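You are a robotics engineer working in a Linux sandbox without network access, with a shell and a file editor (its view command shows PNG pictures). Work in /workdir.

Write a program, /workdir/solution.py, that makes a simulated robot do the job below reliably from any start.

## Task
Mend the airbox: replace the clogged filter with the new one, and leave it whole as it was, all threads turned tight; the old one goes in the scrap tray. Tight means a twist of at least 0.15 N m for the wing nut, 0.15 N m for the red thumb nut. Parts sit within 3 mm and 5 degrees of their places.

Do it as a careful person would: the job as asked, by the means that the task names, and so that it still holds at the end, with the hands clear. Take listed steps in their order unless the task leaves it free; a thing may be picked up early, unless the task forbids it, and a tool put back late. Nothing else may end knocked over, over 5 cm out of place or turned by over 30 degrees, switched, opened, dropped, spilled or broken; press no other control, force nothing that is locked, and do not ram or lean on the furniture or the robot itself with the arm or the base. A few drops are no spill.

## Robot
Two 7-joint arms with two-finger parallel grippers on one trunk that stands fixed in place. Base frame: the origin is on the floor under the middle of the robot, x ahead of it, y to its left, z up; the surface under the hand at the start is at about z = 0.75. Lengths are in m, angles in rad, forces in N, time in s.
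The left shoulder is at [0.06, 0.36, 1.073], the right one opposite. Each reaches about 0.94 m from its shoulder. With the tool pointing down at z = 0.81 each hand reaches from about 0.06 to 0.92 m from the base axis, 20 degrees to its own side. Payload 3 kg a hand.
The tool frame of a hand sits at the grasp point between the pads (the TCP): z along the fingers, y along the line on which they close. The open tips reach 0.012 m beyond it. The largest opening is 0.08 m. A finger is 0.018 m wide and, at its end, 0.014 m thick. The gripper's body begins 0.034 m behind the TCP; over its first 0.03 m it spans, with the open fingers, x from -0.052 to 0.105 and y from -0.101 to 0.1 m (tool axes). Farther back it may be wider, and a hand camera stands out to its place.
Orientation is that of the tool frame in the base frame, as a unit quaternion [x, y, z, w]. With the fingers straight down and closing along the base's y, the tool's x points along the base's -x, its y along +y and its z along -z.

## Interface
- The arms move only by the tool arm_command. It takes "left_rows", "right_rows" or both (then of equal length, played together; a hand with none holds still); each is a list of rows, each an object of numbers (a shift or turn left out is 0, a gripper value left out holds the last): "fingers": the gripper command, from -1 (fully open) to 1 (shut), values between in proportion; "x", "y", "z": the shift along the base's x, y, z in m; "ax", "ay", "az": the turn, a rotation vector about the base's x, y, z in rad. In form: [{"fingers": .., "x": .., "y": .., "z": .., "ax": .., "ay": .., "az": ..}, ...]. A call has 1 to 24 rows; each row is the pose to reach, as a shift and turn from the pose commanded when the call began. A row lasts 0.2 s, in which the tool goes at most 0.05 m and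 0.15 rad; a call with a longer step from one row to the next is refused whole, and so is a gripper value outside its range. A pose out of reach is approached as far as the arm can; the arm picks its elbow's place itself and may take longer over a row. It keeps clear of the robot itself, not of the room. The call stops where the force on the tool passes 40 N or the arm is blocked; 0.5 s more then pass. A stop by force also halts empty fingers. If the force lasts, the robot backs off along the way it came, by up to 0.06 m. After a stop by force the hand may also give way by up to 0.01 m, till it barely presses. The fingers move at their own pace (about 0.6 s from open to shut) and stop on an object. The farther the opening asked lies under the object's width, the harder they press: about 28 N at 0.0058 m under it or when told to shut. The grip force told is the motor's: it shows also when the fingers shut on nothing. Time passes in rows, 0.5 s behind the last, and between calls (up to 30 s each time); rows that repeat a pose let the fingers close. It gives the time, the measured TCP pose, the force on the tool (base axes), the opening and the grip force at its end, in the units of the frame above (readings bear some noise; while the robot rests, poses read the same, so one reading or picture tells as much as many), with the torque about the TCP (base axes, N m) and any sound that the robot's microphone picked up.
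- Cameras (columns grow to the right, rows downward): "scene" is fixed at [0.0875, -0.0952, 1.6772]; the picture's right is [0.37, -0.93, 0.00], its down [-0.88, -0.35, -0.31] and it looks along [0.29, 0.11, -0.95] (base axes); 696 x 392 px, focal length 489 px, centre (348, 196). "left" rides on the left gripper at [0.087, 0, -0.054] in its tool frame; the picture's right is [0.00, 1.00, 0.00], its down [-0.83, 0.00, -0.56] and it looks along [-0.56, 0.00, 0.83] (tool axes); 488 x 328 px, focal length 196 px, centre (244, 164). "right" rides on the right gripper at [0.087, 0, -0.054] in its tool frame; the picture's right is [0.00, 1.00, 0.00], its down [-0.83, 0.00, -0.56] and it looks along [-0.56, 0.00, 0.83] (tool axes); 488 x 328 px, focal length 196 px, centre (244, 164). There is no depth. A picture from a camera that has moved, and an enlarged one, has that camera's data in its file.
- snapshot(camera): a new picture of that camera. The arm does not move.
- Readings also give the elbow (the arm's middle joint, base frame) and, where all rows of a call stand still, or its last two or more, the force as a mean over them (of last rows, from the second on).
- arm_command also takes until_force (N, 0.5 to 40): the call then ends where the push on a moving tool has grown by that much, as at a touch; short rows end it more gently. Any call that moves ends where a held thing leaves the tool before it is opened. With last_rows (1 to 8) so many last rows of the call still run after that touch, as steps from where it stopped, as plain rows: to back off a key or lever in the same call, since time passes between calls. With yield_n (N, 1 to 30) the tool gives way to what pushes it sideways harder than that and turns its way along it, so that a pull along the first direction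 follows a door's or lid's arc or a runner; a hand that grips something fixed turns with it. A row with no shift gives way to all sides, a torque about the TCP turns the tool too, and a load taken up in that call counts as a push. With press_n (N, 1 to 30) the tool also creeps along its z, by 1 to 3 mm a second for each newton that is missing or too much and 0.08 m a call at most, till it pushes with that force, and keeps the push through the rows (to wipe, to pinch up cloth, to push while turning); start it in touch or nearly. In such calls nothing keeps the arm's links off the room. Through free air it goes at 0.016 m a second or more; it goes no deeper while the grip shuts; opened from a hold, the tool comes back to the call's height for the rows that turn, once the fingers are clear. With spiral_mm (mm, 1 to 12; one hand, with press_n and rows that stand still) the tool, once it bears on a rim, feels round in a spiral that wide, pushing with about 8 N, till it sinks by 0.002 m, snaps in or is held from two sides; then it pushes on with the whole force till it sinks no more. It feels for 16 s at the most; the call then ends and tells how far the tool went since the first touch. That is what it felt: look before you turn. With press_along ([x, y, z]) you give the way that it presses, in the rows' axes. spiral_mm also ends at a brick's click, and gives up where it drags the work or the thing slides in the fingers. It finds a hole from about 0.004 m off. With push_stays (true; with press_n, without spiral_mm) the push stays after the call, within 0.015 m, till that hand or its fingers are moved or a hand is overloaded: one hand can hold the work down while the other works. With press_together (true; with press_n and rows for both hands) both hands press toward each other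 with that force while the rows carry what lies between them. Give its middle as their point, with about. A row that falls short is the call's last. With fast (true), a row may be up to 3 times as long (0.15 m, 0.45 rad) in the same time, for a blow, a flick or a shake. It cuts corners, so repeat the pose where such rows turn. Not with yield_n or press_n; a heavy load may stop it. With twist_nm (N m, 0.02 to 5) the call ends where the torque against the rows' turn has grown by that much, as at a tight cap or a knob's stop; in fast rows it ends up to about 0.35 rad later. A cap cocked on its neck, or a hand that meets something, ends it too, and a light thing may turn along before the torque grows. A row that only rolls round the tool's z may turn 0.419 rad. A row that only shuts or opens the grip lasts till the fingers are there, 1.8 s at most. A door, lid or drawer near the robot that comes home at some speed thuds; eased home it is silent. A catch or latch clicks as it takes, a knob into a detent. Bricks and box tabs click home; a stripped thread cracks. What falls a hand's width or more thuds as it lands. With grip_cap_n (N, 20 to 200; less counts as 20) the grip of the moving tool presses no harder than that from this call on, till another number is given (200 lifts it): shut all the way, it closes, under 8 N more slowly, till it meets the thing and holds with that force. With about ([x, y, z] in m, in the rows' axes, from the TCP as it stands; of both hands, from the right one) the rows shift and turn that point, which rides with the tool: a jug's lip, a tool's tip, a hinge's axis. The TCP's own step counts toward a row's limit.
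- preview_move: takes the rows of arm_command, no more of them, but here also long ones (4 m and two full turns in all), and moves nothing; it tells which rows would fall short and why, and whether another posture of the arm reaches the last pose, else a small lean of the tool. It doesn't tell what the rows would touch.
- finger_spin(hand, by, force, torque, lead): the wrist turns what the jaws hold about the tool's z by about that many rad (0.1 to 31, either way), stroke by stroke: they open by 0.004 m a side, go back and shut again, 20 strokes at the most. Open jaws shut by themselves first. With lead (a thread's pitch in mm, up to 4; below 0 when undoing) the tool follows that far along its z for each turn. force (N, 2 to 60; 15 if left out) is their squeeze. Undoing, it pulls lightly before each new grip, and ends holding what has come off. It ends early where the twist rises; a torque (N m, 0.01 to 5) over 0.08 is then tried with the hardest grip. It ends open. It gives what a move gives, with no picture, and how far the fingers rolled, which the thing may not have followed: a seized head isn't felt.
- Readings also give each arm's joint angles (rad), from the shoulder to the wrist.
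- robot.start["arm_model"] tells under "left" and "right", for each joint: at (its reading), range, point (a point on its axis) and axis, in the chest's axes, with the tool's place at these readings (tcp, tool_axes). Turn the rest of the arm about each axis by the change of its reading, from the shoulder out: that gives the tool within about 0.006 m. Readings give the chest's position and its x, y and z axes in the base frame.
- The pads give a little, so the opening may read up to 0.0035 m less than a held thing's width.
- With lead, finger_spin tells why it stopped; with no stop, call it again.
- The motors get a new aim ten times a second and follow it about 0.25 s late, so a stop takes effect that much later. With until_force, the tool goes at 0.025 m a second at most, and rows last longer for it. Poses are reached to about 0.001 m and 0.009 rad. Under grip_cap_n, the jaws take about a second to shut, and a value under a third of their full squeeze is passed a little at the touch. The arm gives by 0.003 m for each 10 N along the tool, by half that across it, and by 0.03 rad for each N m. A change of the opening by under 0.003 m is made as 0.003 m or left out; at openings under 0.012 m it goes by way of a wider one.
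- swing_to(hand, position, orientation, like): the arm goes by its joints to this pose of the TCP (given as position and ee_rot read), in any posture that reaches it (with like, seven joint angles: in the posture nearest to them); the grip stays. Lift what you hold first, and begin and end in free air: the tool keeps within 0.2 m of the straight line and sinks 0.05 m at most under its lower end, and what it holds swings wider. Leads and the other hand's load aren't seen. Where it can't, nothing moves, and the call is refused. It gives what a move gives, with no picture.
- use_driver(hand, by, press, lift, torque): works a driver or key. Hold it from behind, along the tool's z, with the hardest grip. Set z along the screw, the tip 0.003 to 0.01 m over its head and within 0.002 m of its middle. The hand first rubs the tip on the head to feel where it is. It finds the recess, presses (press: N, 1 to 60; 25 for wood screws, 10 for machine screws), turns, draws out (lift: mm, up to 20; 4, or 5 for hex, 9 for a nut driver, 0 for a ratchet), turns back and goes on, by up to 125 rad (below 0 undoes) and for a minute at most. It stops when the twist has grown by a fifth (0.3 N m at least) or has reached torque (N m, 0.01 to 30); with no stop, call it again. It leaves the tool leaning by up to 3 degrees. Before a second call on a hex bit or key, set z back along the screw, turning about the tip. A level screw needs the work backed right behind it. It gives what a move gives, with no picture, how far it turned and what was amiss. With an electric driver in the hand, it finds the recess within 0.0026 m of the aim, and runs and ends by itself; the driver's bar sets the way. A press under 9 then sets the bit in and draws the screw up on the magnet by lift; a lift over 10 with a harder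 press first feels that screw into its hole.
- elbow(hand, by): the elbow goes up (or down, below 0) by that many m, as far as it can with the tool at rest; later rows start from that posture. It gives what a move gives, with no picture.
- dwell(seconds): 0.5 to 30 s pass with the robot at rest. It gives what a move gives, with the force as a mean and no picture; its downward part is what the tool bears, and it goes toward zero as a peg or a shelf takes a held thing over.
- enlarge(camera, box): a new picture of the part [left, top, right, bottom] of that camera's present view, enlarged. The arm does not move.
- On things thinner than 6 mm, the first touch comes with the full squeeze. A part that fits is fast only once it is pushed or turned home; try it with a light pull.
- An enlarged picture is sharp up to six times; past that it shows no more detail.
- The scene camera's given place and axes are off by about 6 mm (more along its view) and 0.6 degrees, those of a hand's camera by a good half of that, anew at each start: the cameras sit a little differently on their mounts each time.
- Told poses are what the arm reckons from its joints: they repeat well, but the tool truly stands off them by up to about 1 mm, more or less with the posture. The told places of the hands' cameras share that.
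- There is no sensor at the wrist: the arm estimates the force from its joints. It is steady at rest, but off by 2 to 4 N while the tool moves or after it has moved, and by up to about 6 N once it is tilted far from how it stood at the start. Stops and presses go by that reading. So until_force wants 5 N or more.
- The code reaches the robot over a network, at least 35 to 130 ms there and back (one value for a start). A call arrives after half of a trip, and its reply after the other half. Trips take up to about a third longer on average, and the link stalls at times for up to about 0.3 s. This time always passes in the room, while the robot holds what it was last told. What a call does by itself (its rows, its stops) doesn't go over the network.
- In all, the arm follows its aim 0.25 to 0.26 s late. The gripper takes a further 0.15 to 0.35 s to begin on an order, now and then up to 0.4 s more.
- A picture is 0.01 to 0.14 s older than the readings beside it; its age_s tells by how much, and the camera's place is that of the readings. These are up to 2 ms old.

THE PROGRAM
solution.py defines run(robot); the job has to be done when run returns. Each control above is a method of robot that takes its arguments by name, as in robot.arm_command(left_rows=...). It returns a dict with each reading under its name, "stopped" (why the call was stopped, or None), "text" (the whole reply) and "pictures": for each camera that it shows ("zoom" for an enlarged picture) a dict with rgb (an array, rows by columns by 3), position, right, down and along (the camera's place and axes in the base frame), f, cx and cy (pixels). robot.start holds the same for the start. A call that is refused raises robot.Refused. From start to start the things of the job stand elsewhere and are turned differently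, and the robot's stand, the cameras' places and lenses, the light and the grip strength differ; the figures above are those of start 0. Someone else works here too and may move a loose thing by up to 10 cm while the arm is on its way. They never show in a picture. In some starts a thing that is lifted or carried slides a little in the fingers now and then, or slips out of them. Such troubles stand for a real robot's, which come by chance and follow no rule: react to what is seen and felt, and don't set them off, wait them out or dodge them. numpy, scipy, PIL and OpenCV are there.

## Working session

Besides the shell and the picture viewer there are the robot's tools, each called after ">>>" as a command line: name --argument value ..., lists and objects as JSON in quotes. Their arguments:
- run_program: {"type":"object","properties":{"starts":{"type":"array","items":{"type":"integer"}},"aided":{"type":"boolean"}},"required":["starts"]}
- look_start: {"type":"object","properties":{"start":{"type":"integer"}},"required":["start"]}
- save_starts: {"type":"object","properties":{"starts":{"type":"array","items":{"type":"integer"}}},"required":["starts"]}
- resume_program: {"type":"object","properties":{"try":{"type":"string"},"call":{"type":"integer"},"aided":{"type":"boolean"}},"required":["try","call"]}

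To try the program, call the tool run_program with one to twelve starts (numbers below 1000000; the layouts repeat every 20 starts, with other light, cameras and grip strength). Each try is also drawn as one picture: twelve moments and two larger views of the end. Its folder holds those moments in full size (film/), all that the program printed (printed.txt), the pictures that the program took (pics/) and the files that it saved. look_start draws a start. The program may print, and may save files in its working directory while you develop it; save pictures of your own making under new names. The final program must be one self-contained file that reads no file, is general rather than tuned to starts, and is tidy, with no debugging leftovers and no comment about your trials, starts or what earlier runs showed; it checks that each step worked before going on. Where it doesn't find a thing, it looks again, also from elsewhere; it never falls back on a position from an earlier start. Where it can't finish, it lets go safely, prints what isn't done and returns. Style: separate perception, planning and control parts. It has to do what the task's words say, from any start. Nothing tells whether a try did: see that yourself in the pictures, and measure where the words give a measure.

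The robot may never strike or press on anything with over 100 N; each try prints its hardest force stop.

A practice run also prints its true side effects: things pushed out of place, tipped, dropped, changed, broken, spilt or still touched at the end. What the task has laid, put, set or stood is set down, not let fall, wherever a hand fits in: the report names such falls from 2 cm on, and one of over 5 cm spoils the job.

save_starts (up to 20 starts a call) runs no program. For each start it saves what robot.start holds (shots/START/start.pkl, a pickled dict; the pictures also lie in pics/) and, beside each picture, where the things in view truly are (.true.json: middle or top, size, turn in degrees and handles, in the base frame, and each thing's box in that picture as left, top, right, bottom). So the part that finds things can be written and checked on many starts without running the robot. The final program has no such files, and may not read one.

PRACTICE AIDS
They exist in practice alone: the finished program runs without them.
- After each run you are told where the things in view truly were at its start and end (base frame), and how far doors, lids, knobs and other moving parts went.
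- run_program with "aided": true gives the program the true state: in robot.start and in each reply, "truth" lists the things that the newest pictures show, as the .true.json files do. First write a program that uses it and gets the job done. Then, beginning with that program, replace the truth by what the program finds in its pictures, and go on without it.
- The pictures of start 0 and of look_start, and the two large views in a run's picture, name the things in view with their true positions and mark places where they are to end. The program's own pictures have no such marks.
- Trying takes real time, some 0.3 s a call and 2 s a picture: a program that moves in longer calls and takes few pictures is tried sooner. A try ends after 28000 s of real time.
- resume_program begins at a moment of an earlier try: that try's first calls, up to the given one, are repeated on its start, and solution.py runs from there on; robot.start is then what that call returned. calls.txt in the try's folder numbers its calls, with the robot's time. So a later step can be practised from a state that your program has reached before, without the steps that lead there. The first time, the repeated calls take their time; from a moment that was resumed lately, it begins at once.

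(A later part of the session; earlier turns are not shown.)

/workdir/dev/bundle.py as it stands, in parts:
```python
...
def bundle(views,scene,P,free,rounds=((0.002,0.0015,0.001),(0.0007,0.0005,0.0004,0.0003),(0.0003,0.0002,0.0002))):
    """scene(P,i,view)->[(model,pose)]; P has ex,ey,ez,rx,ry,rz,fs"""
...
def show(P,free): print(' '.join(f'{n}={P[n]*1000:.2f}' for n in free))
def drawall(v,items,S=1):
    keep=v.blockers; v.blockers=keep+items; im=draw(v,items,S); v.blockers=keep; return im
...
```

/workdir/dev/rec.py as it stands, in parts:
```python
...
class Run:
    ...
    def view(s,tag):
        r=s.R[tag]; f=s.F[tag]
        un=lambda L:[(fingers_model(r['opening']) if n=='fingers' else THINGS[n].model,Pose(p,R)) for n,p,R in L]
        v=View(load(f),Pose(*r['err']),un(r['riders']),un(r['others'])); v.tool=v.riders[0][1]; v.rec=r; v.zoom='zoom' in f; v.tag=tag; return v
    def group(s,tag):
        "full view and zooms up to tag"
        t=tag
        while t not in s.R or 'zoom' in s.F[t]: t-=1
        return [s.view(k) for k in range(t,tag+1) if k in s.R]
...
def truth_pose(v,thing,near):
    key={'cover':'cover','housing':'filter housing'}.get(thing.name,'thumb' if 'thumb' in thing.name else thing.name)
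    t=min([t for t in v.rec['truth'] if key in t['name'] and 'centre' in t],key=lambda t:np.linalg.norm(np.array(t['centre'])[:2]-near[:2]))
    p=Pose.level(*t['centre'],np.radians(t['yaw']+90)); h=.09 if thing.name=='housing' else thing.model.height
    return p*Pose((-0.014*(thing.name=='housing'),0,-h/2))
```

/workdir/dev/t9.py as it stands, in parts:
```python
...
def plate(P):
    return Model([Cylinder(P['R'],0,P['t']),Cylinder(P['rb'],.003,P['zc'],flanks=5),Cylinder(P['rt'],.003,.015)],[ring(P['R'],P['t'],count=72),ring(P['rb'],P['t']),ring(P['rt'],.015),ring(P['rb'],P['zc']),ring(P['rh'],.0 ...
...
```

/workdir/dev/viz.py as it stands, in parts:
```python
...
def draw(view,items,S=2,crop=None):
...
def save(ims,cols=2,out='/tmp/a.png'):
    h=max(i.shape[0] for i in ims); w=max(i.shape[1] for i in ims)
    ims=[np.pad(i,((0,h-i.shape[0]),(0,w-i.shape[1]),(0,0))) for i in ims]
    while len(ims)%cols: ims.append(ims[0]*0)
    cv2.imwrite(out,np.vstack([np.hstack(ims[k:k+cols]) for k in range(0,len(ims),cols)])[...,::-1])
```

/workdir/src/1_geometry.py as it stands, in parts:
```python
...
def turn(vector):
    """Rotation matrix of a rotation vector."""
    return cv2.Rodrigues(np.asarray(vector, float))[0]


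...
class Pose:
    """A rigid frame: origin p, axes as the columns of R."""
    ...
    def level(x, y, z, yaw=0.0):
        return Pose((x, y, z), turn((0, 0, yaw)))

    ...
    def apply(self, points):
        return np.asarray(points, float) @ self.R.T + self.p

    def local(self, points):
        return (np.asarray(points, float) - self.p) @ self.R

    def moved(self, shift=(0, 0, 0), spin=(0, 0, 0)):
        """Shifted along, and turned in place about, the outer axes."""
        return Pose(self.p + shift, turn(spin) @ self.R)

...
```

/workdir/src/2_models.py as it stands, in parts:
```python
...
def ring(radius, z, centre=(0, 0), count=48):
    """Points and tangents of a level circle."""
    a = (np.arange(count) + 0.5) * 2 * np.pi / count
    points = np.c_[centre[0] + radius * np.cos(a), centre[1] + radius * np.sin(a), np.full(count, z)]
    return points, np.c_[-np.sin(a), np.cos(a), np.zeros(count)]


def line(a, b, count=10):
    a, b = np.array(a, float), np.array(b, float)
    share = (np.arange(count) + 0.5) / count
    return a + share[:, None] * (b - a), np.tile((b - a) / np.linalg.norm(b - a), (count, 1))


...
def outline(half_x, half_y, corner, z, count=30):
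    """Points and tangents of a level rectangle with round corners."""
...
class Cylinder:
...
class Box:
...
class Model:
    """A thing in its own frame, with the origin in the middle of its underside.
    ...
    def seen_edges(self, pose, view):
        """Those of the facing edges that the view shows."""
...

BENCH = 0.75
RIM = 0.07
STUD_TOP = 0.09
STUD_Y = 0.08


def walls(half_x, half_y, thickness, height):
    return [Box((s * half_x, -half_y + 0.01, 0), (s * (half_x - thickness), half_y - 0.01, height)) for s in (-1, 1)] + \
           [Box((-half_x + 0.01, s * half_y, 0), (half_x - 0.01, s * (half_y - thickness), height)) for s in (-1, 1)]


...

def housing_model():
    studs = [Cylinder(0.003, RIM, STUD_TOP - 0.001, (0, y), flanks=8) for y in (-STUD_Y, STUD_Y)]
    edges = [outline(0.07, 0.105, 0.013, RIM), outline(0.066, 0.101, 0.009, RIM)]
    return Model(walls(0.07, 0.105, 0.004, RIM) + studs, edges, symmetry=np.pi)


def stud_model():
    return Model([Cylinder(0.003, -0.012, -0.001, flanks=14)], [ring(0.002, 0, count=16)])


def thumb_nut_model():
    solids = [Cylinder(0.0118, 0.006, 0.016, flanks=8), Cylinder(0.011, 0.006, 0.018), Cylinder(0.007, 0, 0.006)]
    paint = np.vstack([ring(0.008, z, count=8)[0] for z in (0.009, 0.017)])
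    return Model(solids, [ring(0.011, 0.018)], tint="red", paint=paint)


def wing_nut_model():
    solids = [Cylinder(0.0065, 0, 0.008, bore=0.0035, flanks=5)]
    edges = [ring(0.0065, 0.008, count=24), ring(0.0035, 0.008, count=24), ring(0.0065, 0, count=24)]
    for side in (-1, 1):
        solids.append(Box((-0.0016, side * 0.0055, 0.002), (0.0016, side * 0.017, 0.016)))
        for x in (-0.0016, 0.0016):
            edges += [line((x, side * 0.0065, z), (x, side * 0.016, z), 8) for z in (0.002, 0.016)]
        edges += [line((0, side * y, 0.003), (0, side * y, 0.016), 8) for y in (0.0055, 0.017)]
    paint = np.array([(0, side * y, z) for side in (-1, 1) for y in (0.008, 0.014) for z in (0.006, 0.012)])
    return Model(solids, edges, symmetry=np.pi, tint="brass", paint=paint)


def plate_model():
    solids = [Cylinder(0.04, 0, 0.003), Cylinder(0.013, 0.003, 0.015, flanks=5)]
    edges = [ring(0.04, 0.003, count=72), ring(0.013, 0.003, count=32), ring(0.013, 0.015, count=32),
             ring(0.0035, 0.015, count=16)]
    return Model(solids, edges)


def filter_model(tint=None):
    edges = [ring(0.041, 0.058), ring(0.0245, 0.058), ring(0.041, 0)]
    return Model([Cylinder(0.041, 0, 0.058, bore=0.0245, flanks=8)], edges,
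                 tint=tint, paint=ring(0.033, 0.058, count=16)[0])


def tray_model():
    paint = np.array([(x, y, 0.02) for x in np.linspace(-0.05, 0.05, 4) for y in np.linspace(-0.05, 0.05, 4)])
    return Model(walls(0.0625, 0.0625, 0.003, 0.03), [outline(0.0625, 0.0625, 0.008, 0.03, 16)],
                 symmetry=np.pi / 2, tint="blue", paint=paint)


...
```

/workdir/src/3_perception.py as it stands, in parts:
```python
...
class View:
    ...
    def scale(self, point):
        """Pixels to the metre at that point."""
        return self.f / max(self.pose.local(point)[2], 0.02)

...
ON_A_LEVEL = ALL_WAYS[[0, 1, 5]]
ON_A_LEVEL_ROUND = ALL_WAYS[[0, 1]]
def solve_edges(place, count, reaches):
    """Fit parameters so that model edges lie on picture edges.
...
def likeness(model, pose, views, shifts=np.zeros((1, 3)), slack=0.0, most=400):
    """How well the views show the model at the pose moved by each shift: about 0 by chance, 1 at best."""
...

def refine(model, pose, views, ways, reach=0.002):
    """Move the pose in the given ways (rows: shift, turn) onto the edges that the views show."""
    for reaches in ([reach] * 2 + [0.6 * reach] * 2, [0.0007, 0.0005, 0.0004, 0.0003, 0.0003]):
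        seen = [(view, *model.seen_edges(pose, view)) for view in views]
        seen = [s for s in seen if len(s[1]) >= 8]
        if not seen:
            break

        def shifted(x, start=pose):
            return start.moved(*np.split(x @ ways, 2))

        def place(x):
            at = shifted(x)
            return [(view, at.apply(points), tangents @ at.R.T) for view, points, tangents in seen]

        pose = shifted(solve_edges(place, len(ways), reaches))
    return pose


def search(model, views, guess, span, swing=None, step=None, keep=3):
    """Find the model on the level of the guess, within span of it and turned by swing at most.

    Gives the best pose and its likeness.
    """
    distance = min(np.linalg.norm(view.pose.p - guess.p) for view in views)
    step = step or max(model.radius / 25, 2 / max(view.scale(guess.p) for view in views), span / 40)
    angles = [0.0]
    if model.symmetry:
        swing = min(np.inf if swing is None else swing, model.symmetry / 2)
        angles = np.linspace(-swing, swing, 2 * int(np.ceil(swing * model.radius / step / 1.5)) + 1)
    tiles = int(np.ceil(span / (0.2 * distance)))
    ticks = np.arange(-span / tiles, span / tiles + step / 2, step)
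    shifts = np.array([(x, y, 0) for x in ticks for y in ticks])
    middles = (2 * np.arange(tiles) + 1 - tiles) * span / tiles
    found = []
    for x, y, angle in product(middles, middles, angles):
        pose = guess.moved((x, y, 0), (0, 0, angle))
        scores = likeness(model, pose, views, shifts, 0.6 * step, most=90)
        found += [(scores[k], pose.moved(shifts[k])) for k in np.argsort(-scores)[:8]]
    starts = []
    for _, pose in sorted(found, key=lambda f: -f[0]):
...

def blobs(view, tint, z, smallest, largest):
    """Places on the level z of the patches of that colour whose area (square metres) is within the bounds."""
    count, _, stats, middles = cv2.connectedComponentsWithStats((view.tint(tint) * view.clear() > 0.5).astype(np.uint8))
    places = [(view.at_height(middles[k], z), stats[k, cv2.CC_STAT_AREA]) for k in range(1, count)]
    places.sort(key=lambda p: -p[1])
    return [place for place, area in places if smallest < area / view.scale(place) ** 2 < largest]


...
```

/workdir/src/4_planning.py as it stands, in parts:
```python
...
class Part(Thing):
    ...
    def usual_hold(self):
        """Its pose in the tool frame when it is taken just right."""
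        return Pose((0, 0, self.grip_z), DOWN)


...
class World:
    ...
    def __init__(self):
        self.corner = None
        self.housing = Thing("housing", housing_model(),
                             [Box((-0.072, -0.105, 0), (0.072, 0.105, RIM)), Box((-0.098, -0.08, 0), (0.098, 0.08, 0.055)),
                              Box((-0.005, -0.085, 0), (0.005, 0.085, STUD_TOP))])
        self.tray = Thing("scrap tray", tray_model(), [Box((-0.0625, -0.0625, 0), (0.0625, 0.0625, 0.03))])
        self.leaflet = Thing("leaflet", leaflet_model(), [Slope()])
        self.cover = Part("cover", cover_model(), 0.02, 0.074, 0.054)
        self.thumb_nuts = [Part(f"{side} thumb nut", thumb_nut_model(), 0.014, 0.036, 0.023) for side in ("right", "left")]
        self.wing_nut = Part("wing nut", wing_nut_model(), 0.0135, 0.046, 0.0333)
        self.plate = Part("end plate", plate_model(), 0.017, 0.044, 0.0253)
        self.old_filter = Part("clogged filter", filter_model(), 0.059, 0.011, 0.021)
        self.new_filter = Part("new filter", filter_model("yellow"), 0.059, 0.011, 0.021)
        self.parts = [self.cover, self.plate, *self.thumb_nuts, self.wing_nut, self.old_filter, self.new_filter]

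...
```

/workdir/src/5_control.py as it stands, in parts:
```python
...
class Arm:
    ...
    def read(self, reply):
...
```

View /tmp/a.png

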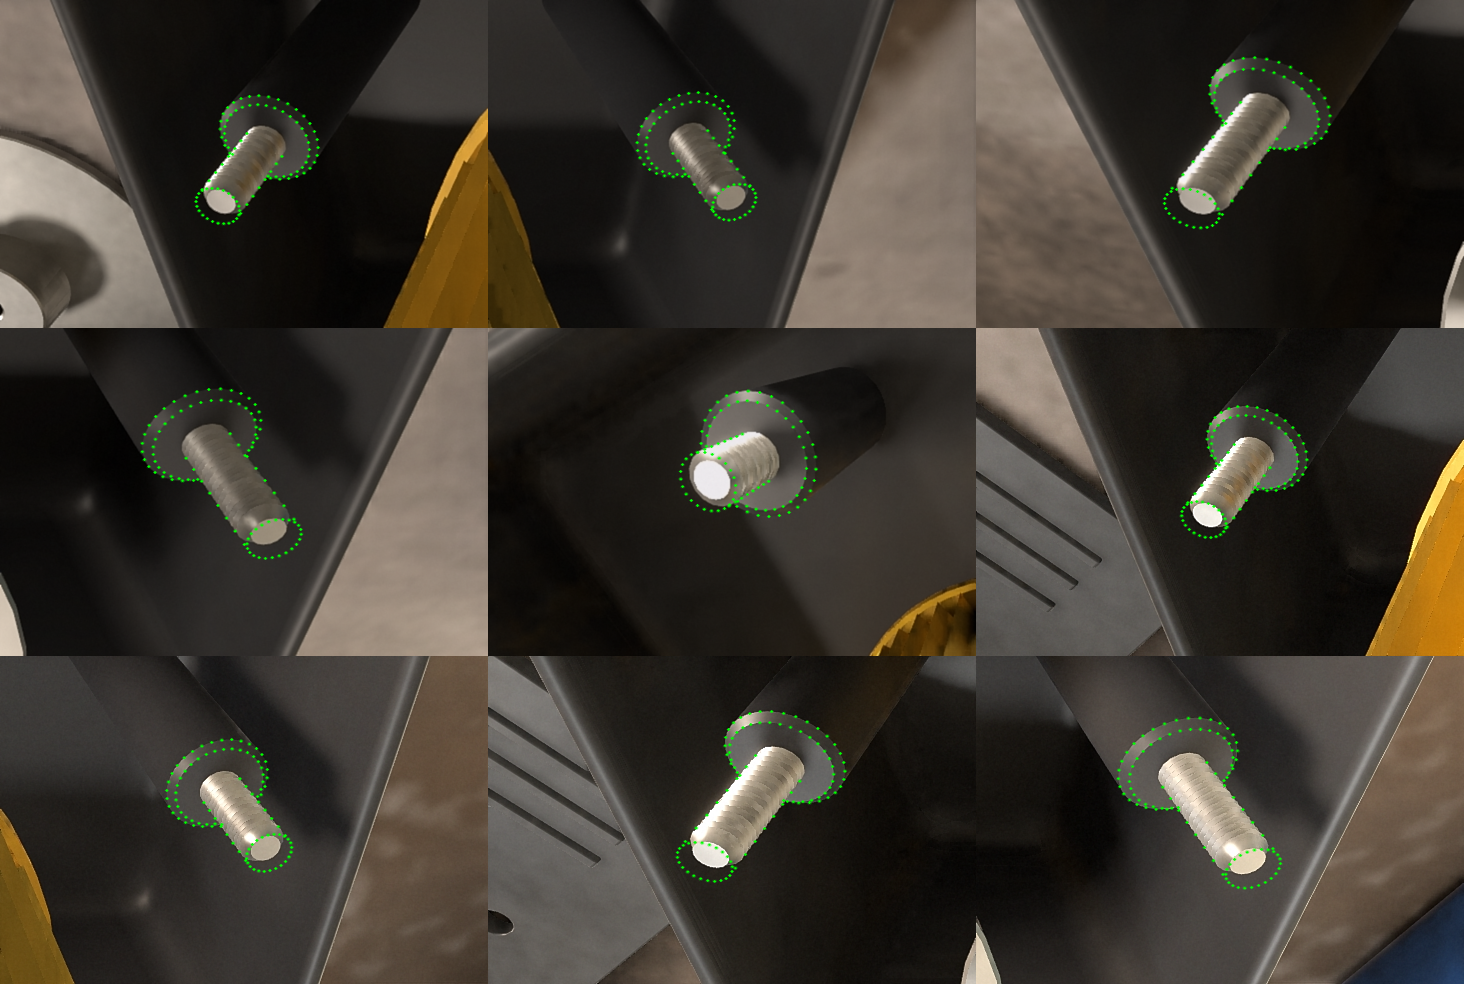

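```bash
cd /workdir && cat > dev/t13.py <<'E'
from t9 import *
def stud(P):
    so=[];E=[]
    for y in(-.08,.08):
        so+=[Cylinder(.003,P['z'],P['tz']-.001,(0,y),flanks=8),Cylinder(P['pr'],.004,P['z']-.001,(0,y))]
        E+=[ring(P['tr'],P['tz'],(0,y),count=24),ring(P['pr'],P['z']-.001,(0,y),count=32),ring(P['pt'],P['z'],(0,y),count=32)]
    return Model(so,E)
D=dict(z=.069,pr=.0075,tr=.002,tz=.0868,pt=.0065)
V=[];P=dict(D,ex=0,ey=0,ez=0,rx=0,ry=0,rz=0);free=[];k=0
for d in ('013_start2','013_start7'):
    r=Run(d)
    for l in [l for l in r.log if l.startswith('sight') and 'housing' in l][:2]:
        g=r.group(int(l.split()[1][1:])); at=np.array(eval(re.search(r'at(\[.*?\])',l).group(1)))
        tp=truth_pose(g[-1],THINGS['housing'],at)
        for v in g[1:]: v.told=v.pose; v.k=k; v.blockers=v.riders; V.append(v)
        P.update({f'x{k}_':tp.p[0],f'y{k}_':tp.p[1],f'a{k}_':tp.yaw,f't{k}':tp.p}); free+=[f'x{k}_',f'y{k}_',f'a{k}_'];k+=1
sc=lambda P,i,v:[(stud(P),Pose.level(P[f'x{v.k}_'],P[f'y{v.k}_'],.75,P[f'a{v.k}_']))]
P=bundle(V,sc,P,free,((.0015,.001,.0007,.0004,.0003),))
P=bundle(V,sc,P,[d for d in D]+free,((.001,.0007,.0005,.0004),(.0003,.0002,.0002))); show(P,list(D))
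for j in range(k): print(np.round((np.array([P[f'{c}{j}_'] for c in 'xy'])-P[f't{j}'][:2])*1000,1))
# centre stud
pl=plate(dict(R=.0402,t=.0026,rb=.01308,rt=.01263,zc=.01456,rh=.004))
def cs(P): return Model([Cylinder(.003,.077,P['tz']-.001,flanks=8)],[ring(.002,P['tz'],count=24)])
V=[];P=dict(tz=.09,ex=0,ey=0,ez=0,rx=0,ry=0,rz=0);free=[]
for d in ('013_start2','013_start7','013_start4'):
    r=Run(d)
    for l in [l for l in r.log if l.startswith('sight') and 'end plate' in l][:1]:
        g=r.group(int(l.split()[1][1:])); at=np.array(eval(re.search(r'at(\[.*?\])',l).group(1))); v=g[-1]; k=len(V)
        v.told=v.pose; v.k=k; v.blockers=v.riders; V.append(v); P.update({f'x{k}_':at[0],f'y{k}_':at[1]}); free+=[f'x{k}_',f'y{k}_']
sc0=lambda P,i,v:[(pl,Pose.level(P[f'x{v.k}_'],P[f'y{v.k}_'],.812))]
sc=lambda P,i,v:sc0(P,i,v)+[(cs(P),Pose.level(P[f'x{v.k}_'],P[f'y{v.k}_'],.75))]
P=bundle(V,sc0,P,free,((.001,.0007,.0004,.0003),)); P=bundle(V,sc,P,['tz'],((.001,.0007,.0004,.0003),)); show(P,['tz'])
save([drawall(v,sc(P,i,v),1) for i,v in enumerate(V)][:9],3)
E
python3 dev/t13.py
```

```text
z=68.16 pr=7.54 tr=2.03 tz=86.20 pt=6.51
[-0.2  0.1]
[-0.2  0.4]
[-0.2  0. ]
[-0.4 -0.8]
tz=89.68
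```

View /tmp/a.png

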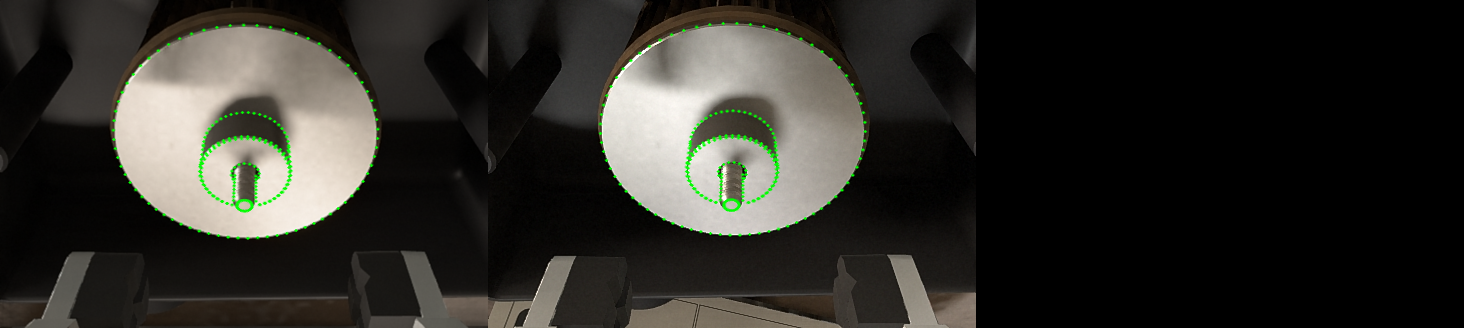

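```bash
cd /workdir && python3 - <<'E'
import re
s=open('src/2_models.py').read()
a=s.index('BENCH = 0.75'); b=s.index('def walls(')
s=s[:a]+'''BENCH = 0.75
RIM = 0.07
STUD_Y = 0.08
SIDE_STUD_TOP = 0.086
MIDDLE_STUD_TOP = 0.09


'''+s[b:]
a=s.index('def housing_model'); b=s.index('def tray_model')
s=s[:a]+'''def housing_model():
    solids, edges = walls(0.07, 0.105, 0.004, RIM), [outline(0.07, 0.105, 0.013, RIM, 16), outline(0.066, 0.101, 0.009, RIM, 16)]
    for centre in ((0, -STUD_Y), (0, STUD_Y)):
        solids += [Cylinder(0.003, 0.068, SIDE_STUD_TOP - 0.001, centre, flanks=12), Cylinder(0.0075, 0.004, 0.067, centre)]
        edges += [ring(0.002, SIDE_STUD_TOP, centre, 16), ring(0.0065, 0.068, centre, 20), ring(0.0075, 0.067, centre, 20)]
    return Model(solids, edges, symmetry=np.pi)


def stud_model():
    """The free end of a stud, with the origin on its tip."""
    return Model([Cylinder(0.003, -0.011, -0.001, flanks=14)], [ring(0.002, 0, count=24)])


def thumb_nut_model():
    solids = [Cylinder(0.012, 0.006, 0.017), Cylinder(0.011, 0.006, 0.018), Cylinder(0.008, 0, 0.006, flanks=3)]
    paint = np.vstack([ring(0.008, z, count=8)[0] for z in (0.009, 0.017)])
    return Model(solids, [ring(0.011, 0.018), ring(0.012, 0.017), ring(0.008, 0, count=32)], tint="red", paint=paint)


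def wing_nut_model():
    solids = [Cylinder(0.0065, 0.0003, 0.0075, bore=0.0032, flanks=5)]
    edges = [ring(0.0065, 0.0075, count=24), ring(0.0032, 0.007, count=16), ring(0.0065, 0.0003, count=24)]
    for side in (-1, 1):
        solids.append(Box((side * 0.0056, -0.00075, 0.0029), (side * 0.0169, 0.00075, 0.016)))
        for y in (-0.00075, 0.00075):
            corners = [(side * x, y, z) for x, z in ((0.0056, 0.0029), (0.0169, 0.0029), (0.0169, 0.016), (0.0056, 0.016))]
            edges += [line(a, b, 8) for a, b in zip(corners, corners[1:] + corners[:1])]
        edges += [line((side * x, -0.001, z), (side * x, 0.001, z), 2) for x in (0.0056, 0.0169) for z in (0.0029, 0.016)]
    paint = np.array([(side * x, 0, z) for side in (-1, 1) for x in (0.008, 0.014) for z in (0.006, 0.012)])
    return Model(solids, edges, symmetry=np.pi, tint="brass", paint=paint)


def plate_model():
    solids = [Cylinder(0.0402, 0, 0.0026), Cylinder(0.0131, 0.003, 0.0146, flanks=5), Cylinder(0.0126, 0.003, 0.015)]
    edges = [ring(0.0402, 0.0026, count=72), ring(0.0131, 0.0026, count=32), ring(0.0131, 0.0146, count=32),
             ring(0.0126, 0.015, count=32), ring(0.004, 0.015, count=16)]
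    return Model(solids, edges)


def filter_model(tint=None):
    edges = [ring(0.0411, 0.058), ring(0.025, 0.058), ring(0.0411, 0.0545), ring(0.0411, 0)]
    return Model([Cylinder(0.0411, 0, 0.058, bore=0.025, flanks=8)], edges,
                 tint=tint, paint=ring(0.033, 0.058, count=16)[0])


'''+s[b:]
open('src/2_models.py','w').write(s)
s=open('src/4_planning.py').read()
s=s.replace('(0.005, 0.085, STUD_TOP)','(0.005, 0.085, MIDDLE_STUD_TOP)')
open('src/4_planning.py','w').write(s)
E
cat > dev/t14.py <<'E'
from rec import *
import time
for d in ('013_start0','013_start2','013_start4','013_start7'):
    r=Run(d)
    for l in [l for l in r.log if l.startswith('hold')][:16]:
        th=[t for n,t in THINGS.items() if n in l][0]
        g=r.group(int(l.split()[1][1:])); g=[g[0],g[-1]]; tool=g[0].tool
        pose=tool*th.usual_hold()
        tp=truth_pose(g[-1],th,pose.p)
        x,y,z=tool.R.T; O=np.zeros(3)
        ways=[np.r_[x,O],np.r_[y,O],np.r_[z,O],np.r_[O,y]]
        if th.model.symmetry: ways+=[np.r_[O,z]]
        if th.name=='cover': ways+=[np.r_[O,x]]
        t0=time.time()
        best=[]
        for a in ((-.25,0,.25) if 'wing' in l else (0,)):
            q=pose.moved(spin=(0,0,a+np.pi/2*('wing' in l)))
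            q=refine(th.model,q,g,np.array([w for w in ways if w is not ways[2]]),0.0015)
            q2=refine(th.model,q,g,np.array(ways),0.0007)
            best.append((likeness(th.model,q2,g)[0],q2,q))
        s,q2,q=max(best,key=lambda b:b[0])
        print(d[4:],f'{th.name:16}','zfix',np.round((q.p-tp.p)@tool.R*1000,1),'zfree',np.round((q2.p-tp.p)@tool.R*1000,1),'hold',np.round(tool.local(q2.p)*1000,1),f'tilt{np.degrees(q2.tilt):.1f} s{s:.2f} t{time.time()-t0:.1f}')
E
python3 dev/t14.py
```

```text
start0 right thumb nut  zfix [ 1.3  0.4 -0.7] zfree [-0.4  0.3  0.2] hold [-0.5 -0.  14.9] tilt0.9 s0.77 t0.1
start0 left thumb nut   zfix [-1.6  0.2  0.5] zfree [-1.1  0.2  0.1] hold [-1.8  0.1 13.6] tilt0.8 s0.80 t0.1
start0 cover            zfix [ 0.7  0.4 -0.7] zfree [0.3 0.2 0.1] hold [ 0.4 -0.  20.8] tilt0.7 s0.65 t0.1
start2 right thumb nut  zfix [-0.3  0.5 -0.3] zfree [-1.   0.5  0.3] hold [-0.5  0.4 14.6] tilt0.8 s0.79 t0.1
start2 left thumb nut   zfix [-2.3  0.1  0.8] zfree [-0.6  0.1 -0.3] hold [ 0.1  0.2 12.9] tilt0.3 s0.83 t0.1
start2 cover            zfix [-0.8  0.1 -0.1] zfree [-0.6  0.1 -0.3] hold [-0.7  0.6 19.8] tilt0.1 s0.76 t0.1
start2 wing nut         zfix [-0.8  0.1  0.2] zfree [-0.5  0.1 -0. ] hold [-1.2  0.4 13.3] tilt1.2 s0.80 t0.3
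start2 end plate        zfix [-0.1  0.2 -0.1] zfree [-0.2  0.3 -0. ] hold [-0.2 -0.1 17.1] tilt0.4 s0.67 t0.1
start2 clogged filter   zfix [ 0.6  0.6 -1.6] zfree [ 0.3  0.5 -0.6] hold [ 0.8  0.5 60. ] tilt0.6 s0.79 t0.1
start2 new filter       zfix [0.5 0.8 0.5] zfree [ 0.6  0.8 -0.3] hold [ 0.9  0.8 58.2] tilt0.9 s0.86 t0.1
start2 end plate        zfix [-0.5 -0.3  0.5] zfree [-0.4 -0.3  0.4] hold [ 0.2  0.1 16.9] tilt0.1 s0.71 t0.1
start2 wing nut         zfix [-0.7 -0.6  0.1] zfree [ 0.7 -0.6 -1.1] hold [ 1.5 -0.2 12.3] tilt2.3 s0.80 t0.3
start2 cover            zfix [ 0.4  0.2 -0.7] zfree [ 0.2  0.2 -0.6] hold [ 1.1  0.1 20.1] tilt0.2 s0.76 t0.2
start2 right thumb nut  zfix [-2.3 -0.2  0.9] zfree [-2.1 -0.2  0.8] hold [-2.8  0.1 13.9] tilt5.5 s0.72 t0.1
start2 right thumb nut  zfix [-1.6 -0.3  0.9] zfree [-0.8 -0.3  0.3] hold [-0.7 -0.  13.4] tilt0.4 s0.84 t0.1
start2 right thumb nut  zfix [-3.  -0.1  0.4] zfree [-2.7 -0.1  0.2] hold [-2.2 -0.1 13.8] tilt4.9 s0.74 t0.1
start2 right thumb nut  zfix [-1.6  0.3  1. ] zfree [-0.8  0.4  0.7] hold [-1.1  0.4 13.7] tilt0.5 s0.83 t0.1
start2 right thumb nut  zfix [-2.3  0.3  0.8] zfree [-2.   0.3  0.6] hold [-2.4 -0.1 13.8] tilt4.9 s0.74 t0.1
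start4 right thumb nut  zfix [-3.1  0.3  0.6] zfree [-2.5  0.2  0.3] hold [-2.9  0.  13.7] tilt6.1 s0.76 t0.1
start4 left thumb nut   zfix [3.1 0.3 2.5] zfree [3.4 0.3 2.3] hold [ 1.   0.1 13.8] tilt2.7 s0.49 t0.1
start4 cover            zfix [-1.1  0.1  0.4] zfree [-1.1 -0.4 -0.7] hold [-0.7 -0.1 18.9] tilt0.5 s0.77 t0.1
start7 right thumb nut  zfix [-1.8 -0.2  0.4] zfree [-0.4 -0.1 -0.4] hold [-0.5 -0.  13.2] tilt0.8 s0.79 t0.1
start7 left thumb nut   zfix [-3.4 -0.4  1.6] zfree [-1.3 -0.1  0.4] hold [-1.5  0.1 12.8] tilt6.0 s0.69 t0.1
start7 cover            zfix [ 1.1 -0.2 -1. ] zfree [ 0.7 -0.3 -0.5] hold [ 0.1 -0.2 20.5] tilt0.2 s0.69 t0.1
start7 wing nut         zfix [-2.6  0.1  1.4] zfree [-2.4  0.2  0.6] hold [-1.5  0.5 12.7] tilt1.8 s0.80 t0.3
start7 end plate        zfix [ 0.3  0.2 -1.1] zfree [-0.3  0.2 -0.6] hold [-0.4  0.5 17.5] tilt0.2 s0.66 t0.1
start7 clogged filter   zfix [ 0.6 -0.1 -0.2] zfree [ 1.  -0.2 -0.4] hold [-0.2  0.1 58.8] tilt0.2 s0.73 t0.1
start7 new filter       zfix [ 1.4 -0.6  0.8] zfree [ 1.1 -0.6  1.2] hold [ 0.9  0.  59.4] tilt1.6 s0.83 t0.1
start7 end plate        zfix [0.1 0.3 0.3] zfree [0.4 0.3 0. ] hold [-0.4 -0.2 16.7] tilt0.6 s0.67 t0.1
start7 wing nut         zfix [-0.3 -0.1 -1.6] zfree [ 0.2 -0.1 -2.1] hold [ 0.7  0.1 13. ] tilt1.6 s0.77 t0.3
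start7 cover            zfix [-0.5  0.3  0.7] zfree [0.3 0.  0. ] hold [ 0.6  0.  19.3] tilt0.3 s0.74 t0.1
start7 cover            zfix [-0.9  0.6  0.8] zfree [0.2 0.2 0. ] hold [ 0.4  0.1 19.2] tilt0.1 s0.76 t0.1
start7 cover            zfix [-1.7  0.   0.4] zfree [ 0.2  0.4 -0.7] hold [ 0.7  0.2 18.9] tilt0.8 s0.75 t0.1
start7 right thumb nut  zfix [-1.6  0.   1.2] zfree [-0.9  0.1  0.8] hold [-2.1  0.5 13.6] tilt5.0 s0.71 t0.1
start7 right thumb nut  zfix [-2.7  0.   1.1] zfree [-1.6  0.1  0.4] hold [-2.1  0.2 13.3] tilt5.5 s0.73 t0.1
start7 right thumb nut  zfix [-2.9 -0.1  1.2] zfree [-2.   0.   0.7] hold [-2.4  0.  13.5] tilt5.5 s0.73 t0.1
start7 right thumb nut  zfix [-2.1  0.6  0.5] zfree [-1.4  0.7  0. ] hold [-2.1  0.3 13.5] tilt5.8 s0.72 t0.1
```

```bash
cd /workdir && cat > dev/t15.py <<'E'
from rec import *
ims=[]
th=THINGS['left thumb nut']
for d,k in (('013_start4',0),('013_start4',1),('013_start2',0),('013_start7',1)):
    r=Run(d); l=[l for l in r.log if l.startswith('hold') and 'thumb' in l][k]
    g=r.group(int(l.split()[1][1:])); g=[g[0],g[-1]]; tool=g[0].tool
    pose=tool*th.usual_hold(); x,y,z=tool.R.T; O=np.zeros(3)
    q=refine(th.model,pose,g,np.array([np.r_[x,O],np.r_[y,O],np.r_[z,O]]),0.0015); print(l[:150],tool.local(q.p)*1000)
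    ims.append(draw(g[-1],[(th.model,q)],2))
save(ims,2)
E
python3 dev/t15.py
```

```text
hold c55 right thumb nut at[0.4867, -0.1771, 0.7963] yaw89.7 err[-0.3   0.84  0.27] tyaw222.0 tilt0 0.8566 p[-1.27  0.03 13.14] r[-0.   -0.27 -0.  ] [-12.0024   0.1738  22.4177]
hold c86 left thumb nut at[0.4528, 0.2764, 0.7981] yaw-30.5 err[-0.16  0.45  0.09] tyaw102.0 tilt0 0.7979 p[-1.96  0.08 11.41] r[ 0.    0.12 -0.  ] [7.9745 0.2464 6.5272]
hold c55 right thumb nut at[0.6377, -0.3125, 0.7951] yaw30.4 err[-0.27  0.49  0.05] tyaw163.0 tilt0 0.7957 p[ 0.52  0.39 14.24] r[0.   0.35 0.  ] [-1.8901  0.4912 15.8038]
hold c88 left thumb nut at[0.3733, 0.3011, 0.7972] yaw0.1 err[-0.7   0.13  0.22] tyaw134.0 tilt0 0.7976 p[ 0.42  0.34 12.18] r[-0.    0.03 -0.  ] [ 0.0929  0.3168 12.3367]
```

View /tmp/a.png

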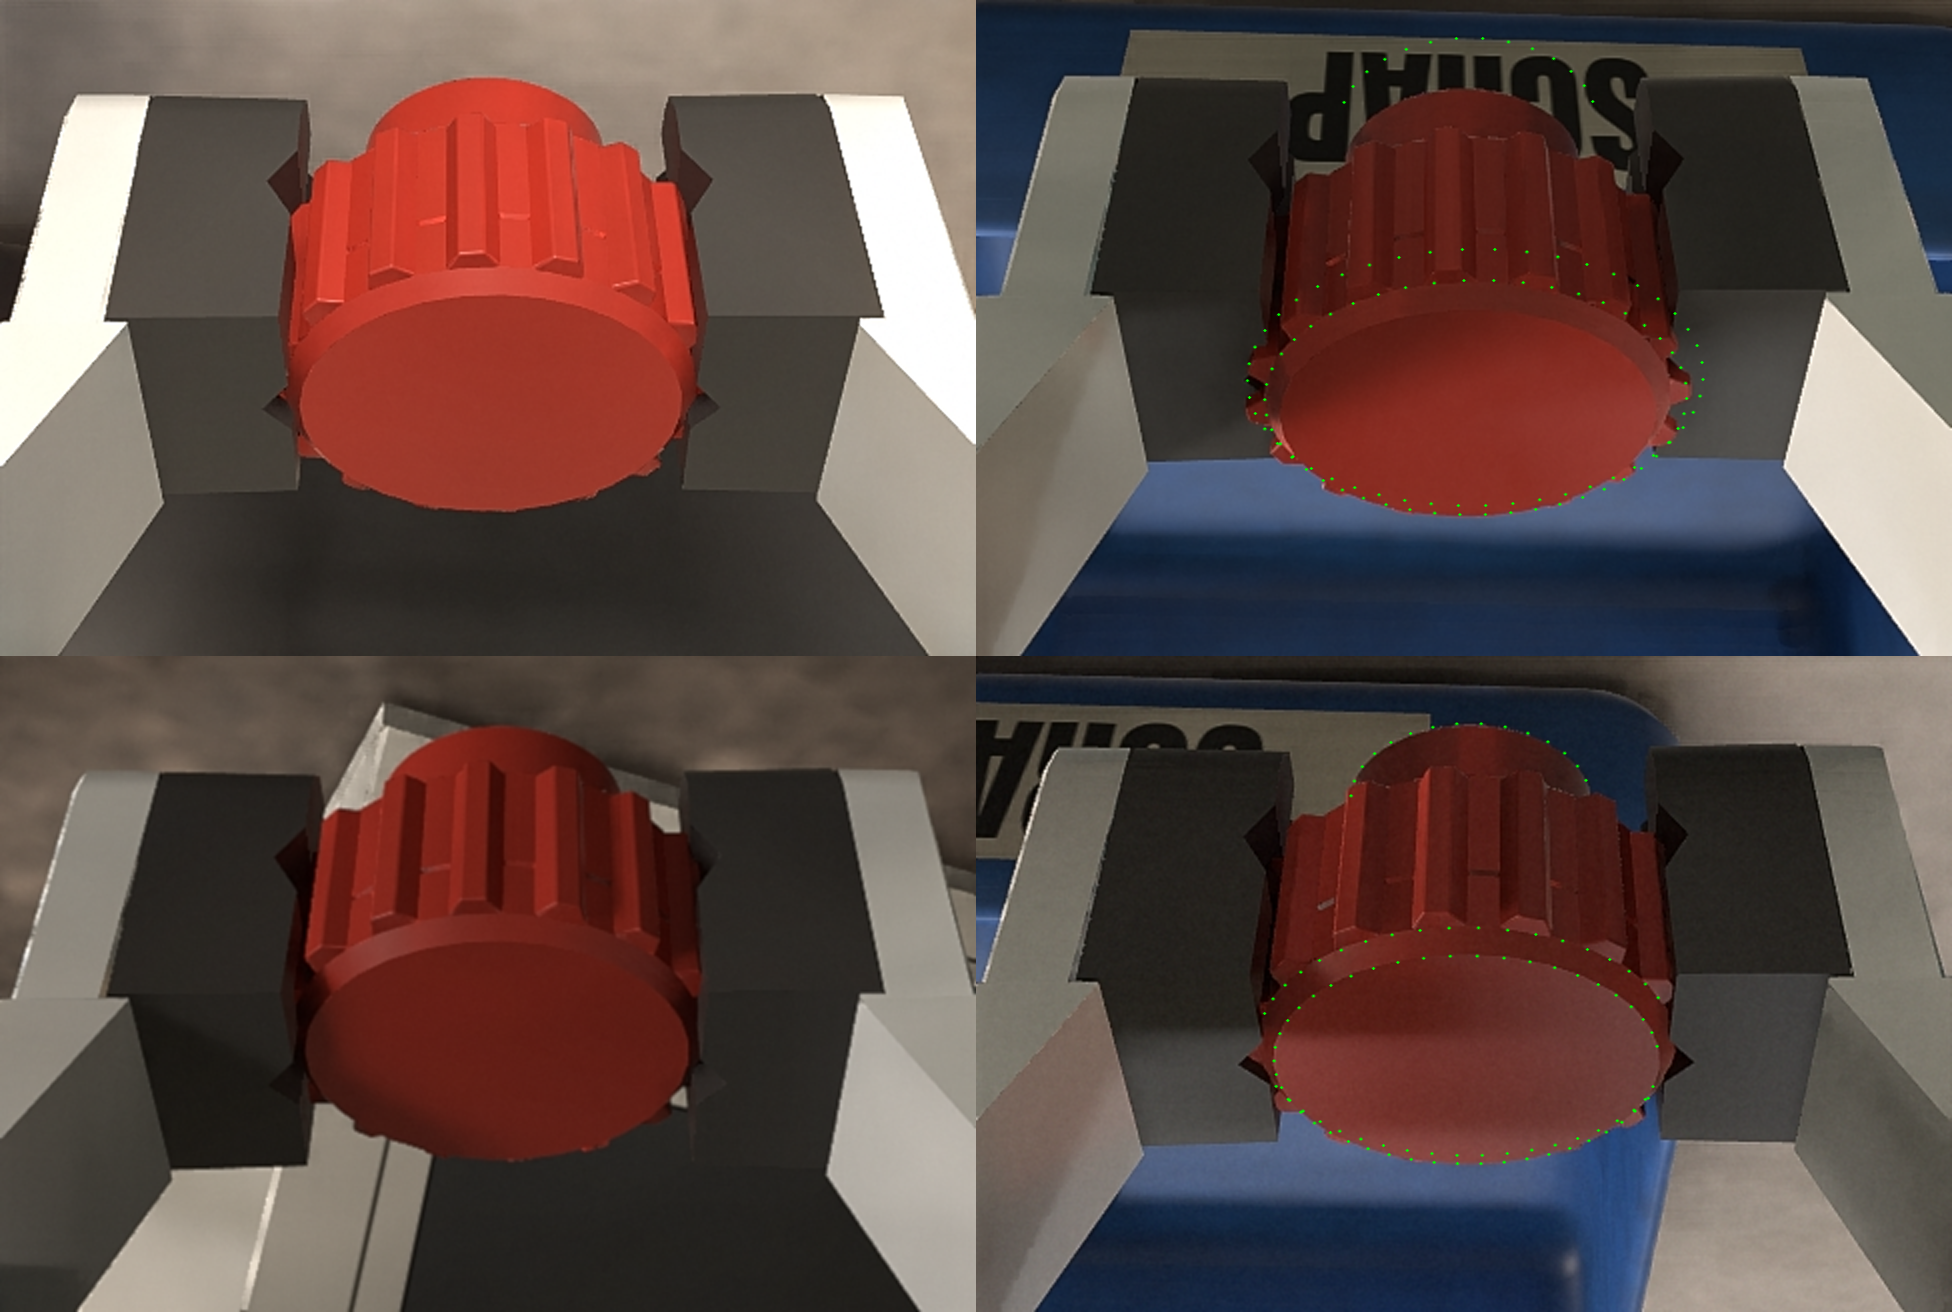

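```bash
cd /workdir && python3 - <<'E'
s=open('src/3_perception.py').read()
a=s.index('def refine('); b=s.index('def blobs(')
s=s[:a]+'''def refine(model, pose, views, ways, reach=0.002):
    """Move the pose in the given ways (rows: shift, turn) onto the edges that the views show."""
    for reaches in (reach * np.array([1, 1, 0.6, 0.6]), np.minimum(0.6 * reach, [0.0007, 0.0005, 0.0004, 0.0003, 0.0003])):
        seen = [(view, *model.seen_edges(pose, view)) for view in views]
        seen = [s for s in seen if len(s[1]) >= 8]
        if not seen:
            break

        def shifted(x, start=pose):
            return start.moved(*np.split(x @ ways, 2))

        def place(x):
            at = shifted(x)
            return [(view, at.apply(points), tangents @ at.R.T) for view, points, tangents in seen]

        pose = shifted(solve_edges(place, len(ways), reaches))
    return pose


def grid(span, step, first, second):
    """Shifts that fill a square in the plane of two axes."""
    ticks = np.arange(-span, span + step / 2, step)
    return (ticks[:, None, None] * np.asarray(first) + ticks[:, None] * np.asarray(second)).reshape(-1, 3)


def best_match(model, views, guesses, shifts, step, ways, keep):
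    """Try every shift of every guess and refine the best few. Gives the best pose and its likeness."""
    found = []
    for pose in guesses:
        scores = likeness(model, pose, views, shifts, 0.6 * step, most=90)
        found += [(scores[k], pose.moved(shifts[k])) for k in np.argsort(-scores)[:8]]
    starts = []
    for _, pose in sorted(found, key=lambda f: -f[0]):
        if len(starts) < keep and all(np.abs(pose.apply(model.hull) - other.apply(model.hull)).max() > 2.5 * step
                                      for other in starts):
            starts.append(pose)
    poses = [refine(model, pose, views, ways, step) for pose in starts]
    return max(((pose, float(likeness(model, pose, views)[0])) for pose in poses), key=lambda f: f[1])


def search(model, views, guess, span, swing=np.pi, step=None, keep=3):
    """Find the model on the level of the guess, within span of it and turned by swing at most."""
    distance = min(np.linalg.norm(view.pose.p - guess.p) for view in views)
    step = step or max(model.radius / 25, 2 / max(view.scale(guess.p) for view in views), span / 40)
    angles = [0.0]
    if model.symmetry:
        swing = min(swing, model.symmetry / 2)
        angles = np.linspace(-swing, swing, 2 * int(np.ceil(swing * model.radius / step / 1.5)) + 1)
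    tiles = int(np.ceil(span / (0.2 * distance)))
    middles = (2 * np.arange(tiles) + 1 - tiles) * span / tiles
    guesses = [guess.moved((x, y, 0), (0, 0, angle)) for x, y, angle in product(middles, middles, angles)]
    ways = ON_A_LEVEL if model.symmetry else ON_A_LEVEL_ROUND
    return best_match(model, views, guesses, grid(span / tiles, step, (1, 0, 0), (0, 1, 0)), step, ways, keep)


def search_in_hand(model, views, tool, hold, span=0.006, pitches=(-0.14, -0.07, 0, 0.07, 0.14), rolls=(0,)):
    """Find how the model lies between the fingers, having slid or swung from the hold (its pose in the tool frame)."""
    x, y, z = tool.R.T
    still = np.zeros(3)
    ways = [np.r_[axis, still] for axis in (x, y, z)] + [np.r_[still, axis] for axis in ((y, z) if model.symmetry else (y,))]
    guesses = [tool * Pose(R=turn((0, pitch, 0))) * hold * Pose(R=turn((0, 0, roll))) for pitch in pitches for roll in rolls]
    step = max(model.radius / 80, 0.0004, span / 20)
    return best_match(model, views, guesses, grid(span, step, x, z), step, np.array(ways), 5)


'''+s[b:]
open('src/3_perception.py','w').write(s)
E
cat > dev/t14.py <<'E'
from rec import *
import time
for d in ('013_start0','013_start2','013_start4','013_start7'):
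    r=Run(d)
    for l in [l for l in r.log if l.startswith('hold')][:16]:
        th=[t for n,t in THINGS.items() if n in l][0]
        g=r.group(int(l.split()[1][1:])); g=[g[0],g[-1]]; tool=g[0].tool
        hold=th.usual_hold()*Pose(R=turn((0,0,np.pi/2*('wing' in l))))
        tp=truth_pose(g[-1],th,(tool*hold).p)
        t0=time.time()
        q2,s=search_in_hand(th.model,g,tool,hold,rolls=(-.3,-.15,0,.15,.3) if 'wing' in l else (0,))
        print(d[4:],f'{th.name:16}','err',np.round((q2.p-tp.p)@tool.R*1000,1),'hold',np.round(tool.local(q2.p)*1000,1),f'tilt{np.degrees(q2.tilt):.1f} s{s:.2f} t{time.time()-t0:.1f}')
E
python3 dev/t14.py
```

```text
start0 right thumb nut  err [-0.4  0.3  0.5] hold [-0.4 -0.1 15.2] tilt0.2 s0.79 t0.2
start0 left thumb nut   err [-1.2  0.2  0.3] hold [-1.9  0.1 13.8] tilt0.6 s0.80 t0.3
start0 cover            err [0.7 0.3 0.3] hold [ 0.7 -0.  21. ] tilt0.4 s0.65 t0.3
start2 right thumb nut  err [-1.   0.5  0.3] hold [-0.5  0.4 14.6] tilt0.7 s0.79 t0.2
start2 left thumb nut   err [-0.6  0.1 -0.3] hold [ 0.1  0.2 12.9] tilt0.3 s0.83 t0.2
start2 cover            err [-0.5  0.1 -0.4] hold [-0.6  0.6 19.7] tilt0.1 s0.75 t0.4
start2 wing nut         err [-0.4  0.1 -0.1] hold [-1.1  0.4 13.2] tilt1.1 s0.80 t0.6
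start2 end plate        err [-0.2  0.3 -0. ] hold [-0.2 -0.1 17.1] tilt0.4 s0.67 t0.3
start2 clogged filter   err [ 0.3  0.5 -0.6] hold [ 0.8  0.5 60. ] tilt0.6 s0.79 t0.2
start2 new filter       err [ 0.6  0.8 -0.3] hold [ 0.9  0.8 58.2] tilt0.9 s0.86 t0.3
start2 end plate        err [-1.5 -0.   1. ] hold [-0.9  0.4 17.5] tilt0.1 s0.72 t0.3
start2 wing nut         err [ 0.7 -0.6 -1. ] hold [ 1.5 -0.2 12.4] tilt2.1 s0.80 t0.7
start2 cover            err [ 0.2  0.3 -0.6] hold [ 1.   0.2 20.1] tilt0.3 s0.77 t0.4
start2 right thumb nut  err [-0.7 -0.3  0.2] hold [-1.4  0.  13.3] tilt0.6 s0.83 t0.3
start2 right thumb nut  err [-0.8 -0.3  0.3] hold [-0.7 -0.  13.4] tilt0.4 s0.84 t0.3
start2 right thumb nut  err [-1.2 -0.  -0.6] hold [-0.7 -0.  13. ] tilt0.2 s0.83 t0.3
start2 right thumb nut  err [-0.8  0.4  0.7] hold [-1.1  0.3 13.7] tilt0.6 s0.83 t0.3
start2 right thumb nut  err [-0.6  0.4 -0.1] hold [-1.  -0.1 13.1] tilt0.1 s0.83 t0.3
start4 right thumb nut  err [-1.3  0.3 -0.3] hold [-1.6  0.  13.1] tilt1.3 s0.85 t0.2
start4 left thumb nut   err [0.  0.3 0. ] hold [-2.3  0.1 11.5] tilt0.3 s0.78 t0.2
start4 cover            err [-1.  -0.3 -0.8] hold [-0.6 -0.  18.8] tilt0.2 s0.77 t0.3
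start7 right thumb nut  err [-0.4 -0.1 -0.4] hold [-0.6 -0.  13.2] tilt0.7 s0.79 t0.3
start7 left thumb nut   err [ 0.1  0.1 -0. ] hold [-0.1  0.3 12.4] tilt0.6 s0.78 t0.2
start7 cover            err [ 0.6 -0.1 -0.4] hold [ 0.  -0.  20.6] tilt0.3 s0.67 t0.4
start7 wing nut         err [-0.2  0.1 -0.7] hold [ 0.7  0.4 11.4] tilt2.1 s0.80 t0.6
start7 end plate        err [-0.4  0.3 -0.5] hold [-0.5  0.6 17.6] tilt0.3 s0.67 t0.2
start7 clogged filter   err [ 1.  -0.2 -0.4] hold [-0.2  0.1 58.8] tilt0.2 s0.73 t0.3
start7 new filter       err [-0.3 -0.4  0.3] hold [-0.5  0.2 58.5] tilt0.2 s0.85 t0.3
start7 end plate        err [0.4 0.3 0. ] hold [-0.4 -0.2 16.7] tilt0.6 s0.67 t0.3
start7 wing nut         err [-1.2 -0.1 -1.2] hold [-0.6  0.1 13.9] tilt5.3 s0.77 t0.7
start7 cover            err [ 0.8  0.2 -0.2] hold [ 1.1  0.2 19.1] tilt0.3 s0.73 t0.4
start7 cover            err [0.2 0.2 0. ] hold [ 0.4  0.1 19.2] tilt0.1 s0.76 t0.4
start7 cover            err [ 0.3  0.5 -0.7] hold [ 0.8  0.2 18.9] tilt0.9 s0.74 t0.4
start7 right thumb nut  err [ 0.6  0.3 -0.1] hold [-0.5  0.6 12.7] tilt1.0 s0.78 t0.3
start7 right thumb nut  err [-0.2  0.3 -0.3] hold [-0.7  0.3 12.6] tilt0.9 s0.81 t0.3
start7 right thumb nut  err [-0.8  0.2  0.2] hold [-1.2  0.2 13. ] tilt0.7 s0.81 t0.3
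start7 right thumb nut  err [-0.2  0.8 -0.4] hold [-0.9  0.4 13.1] tilt0.9 s0.82 t0.3
```

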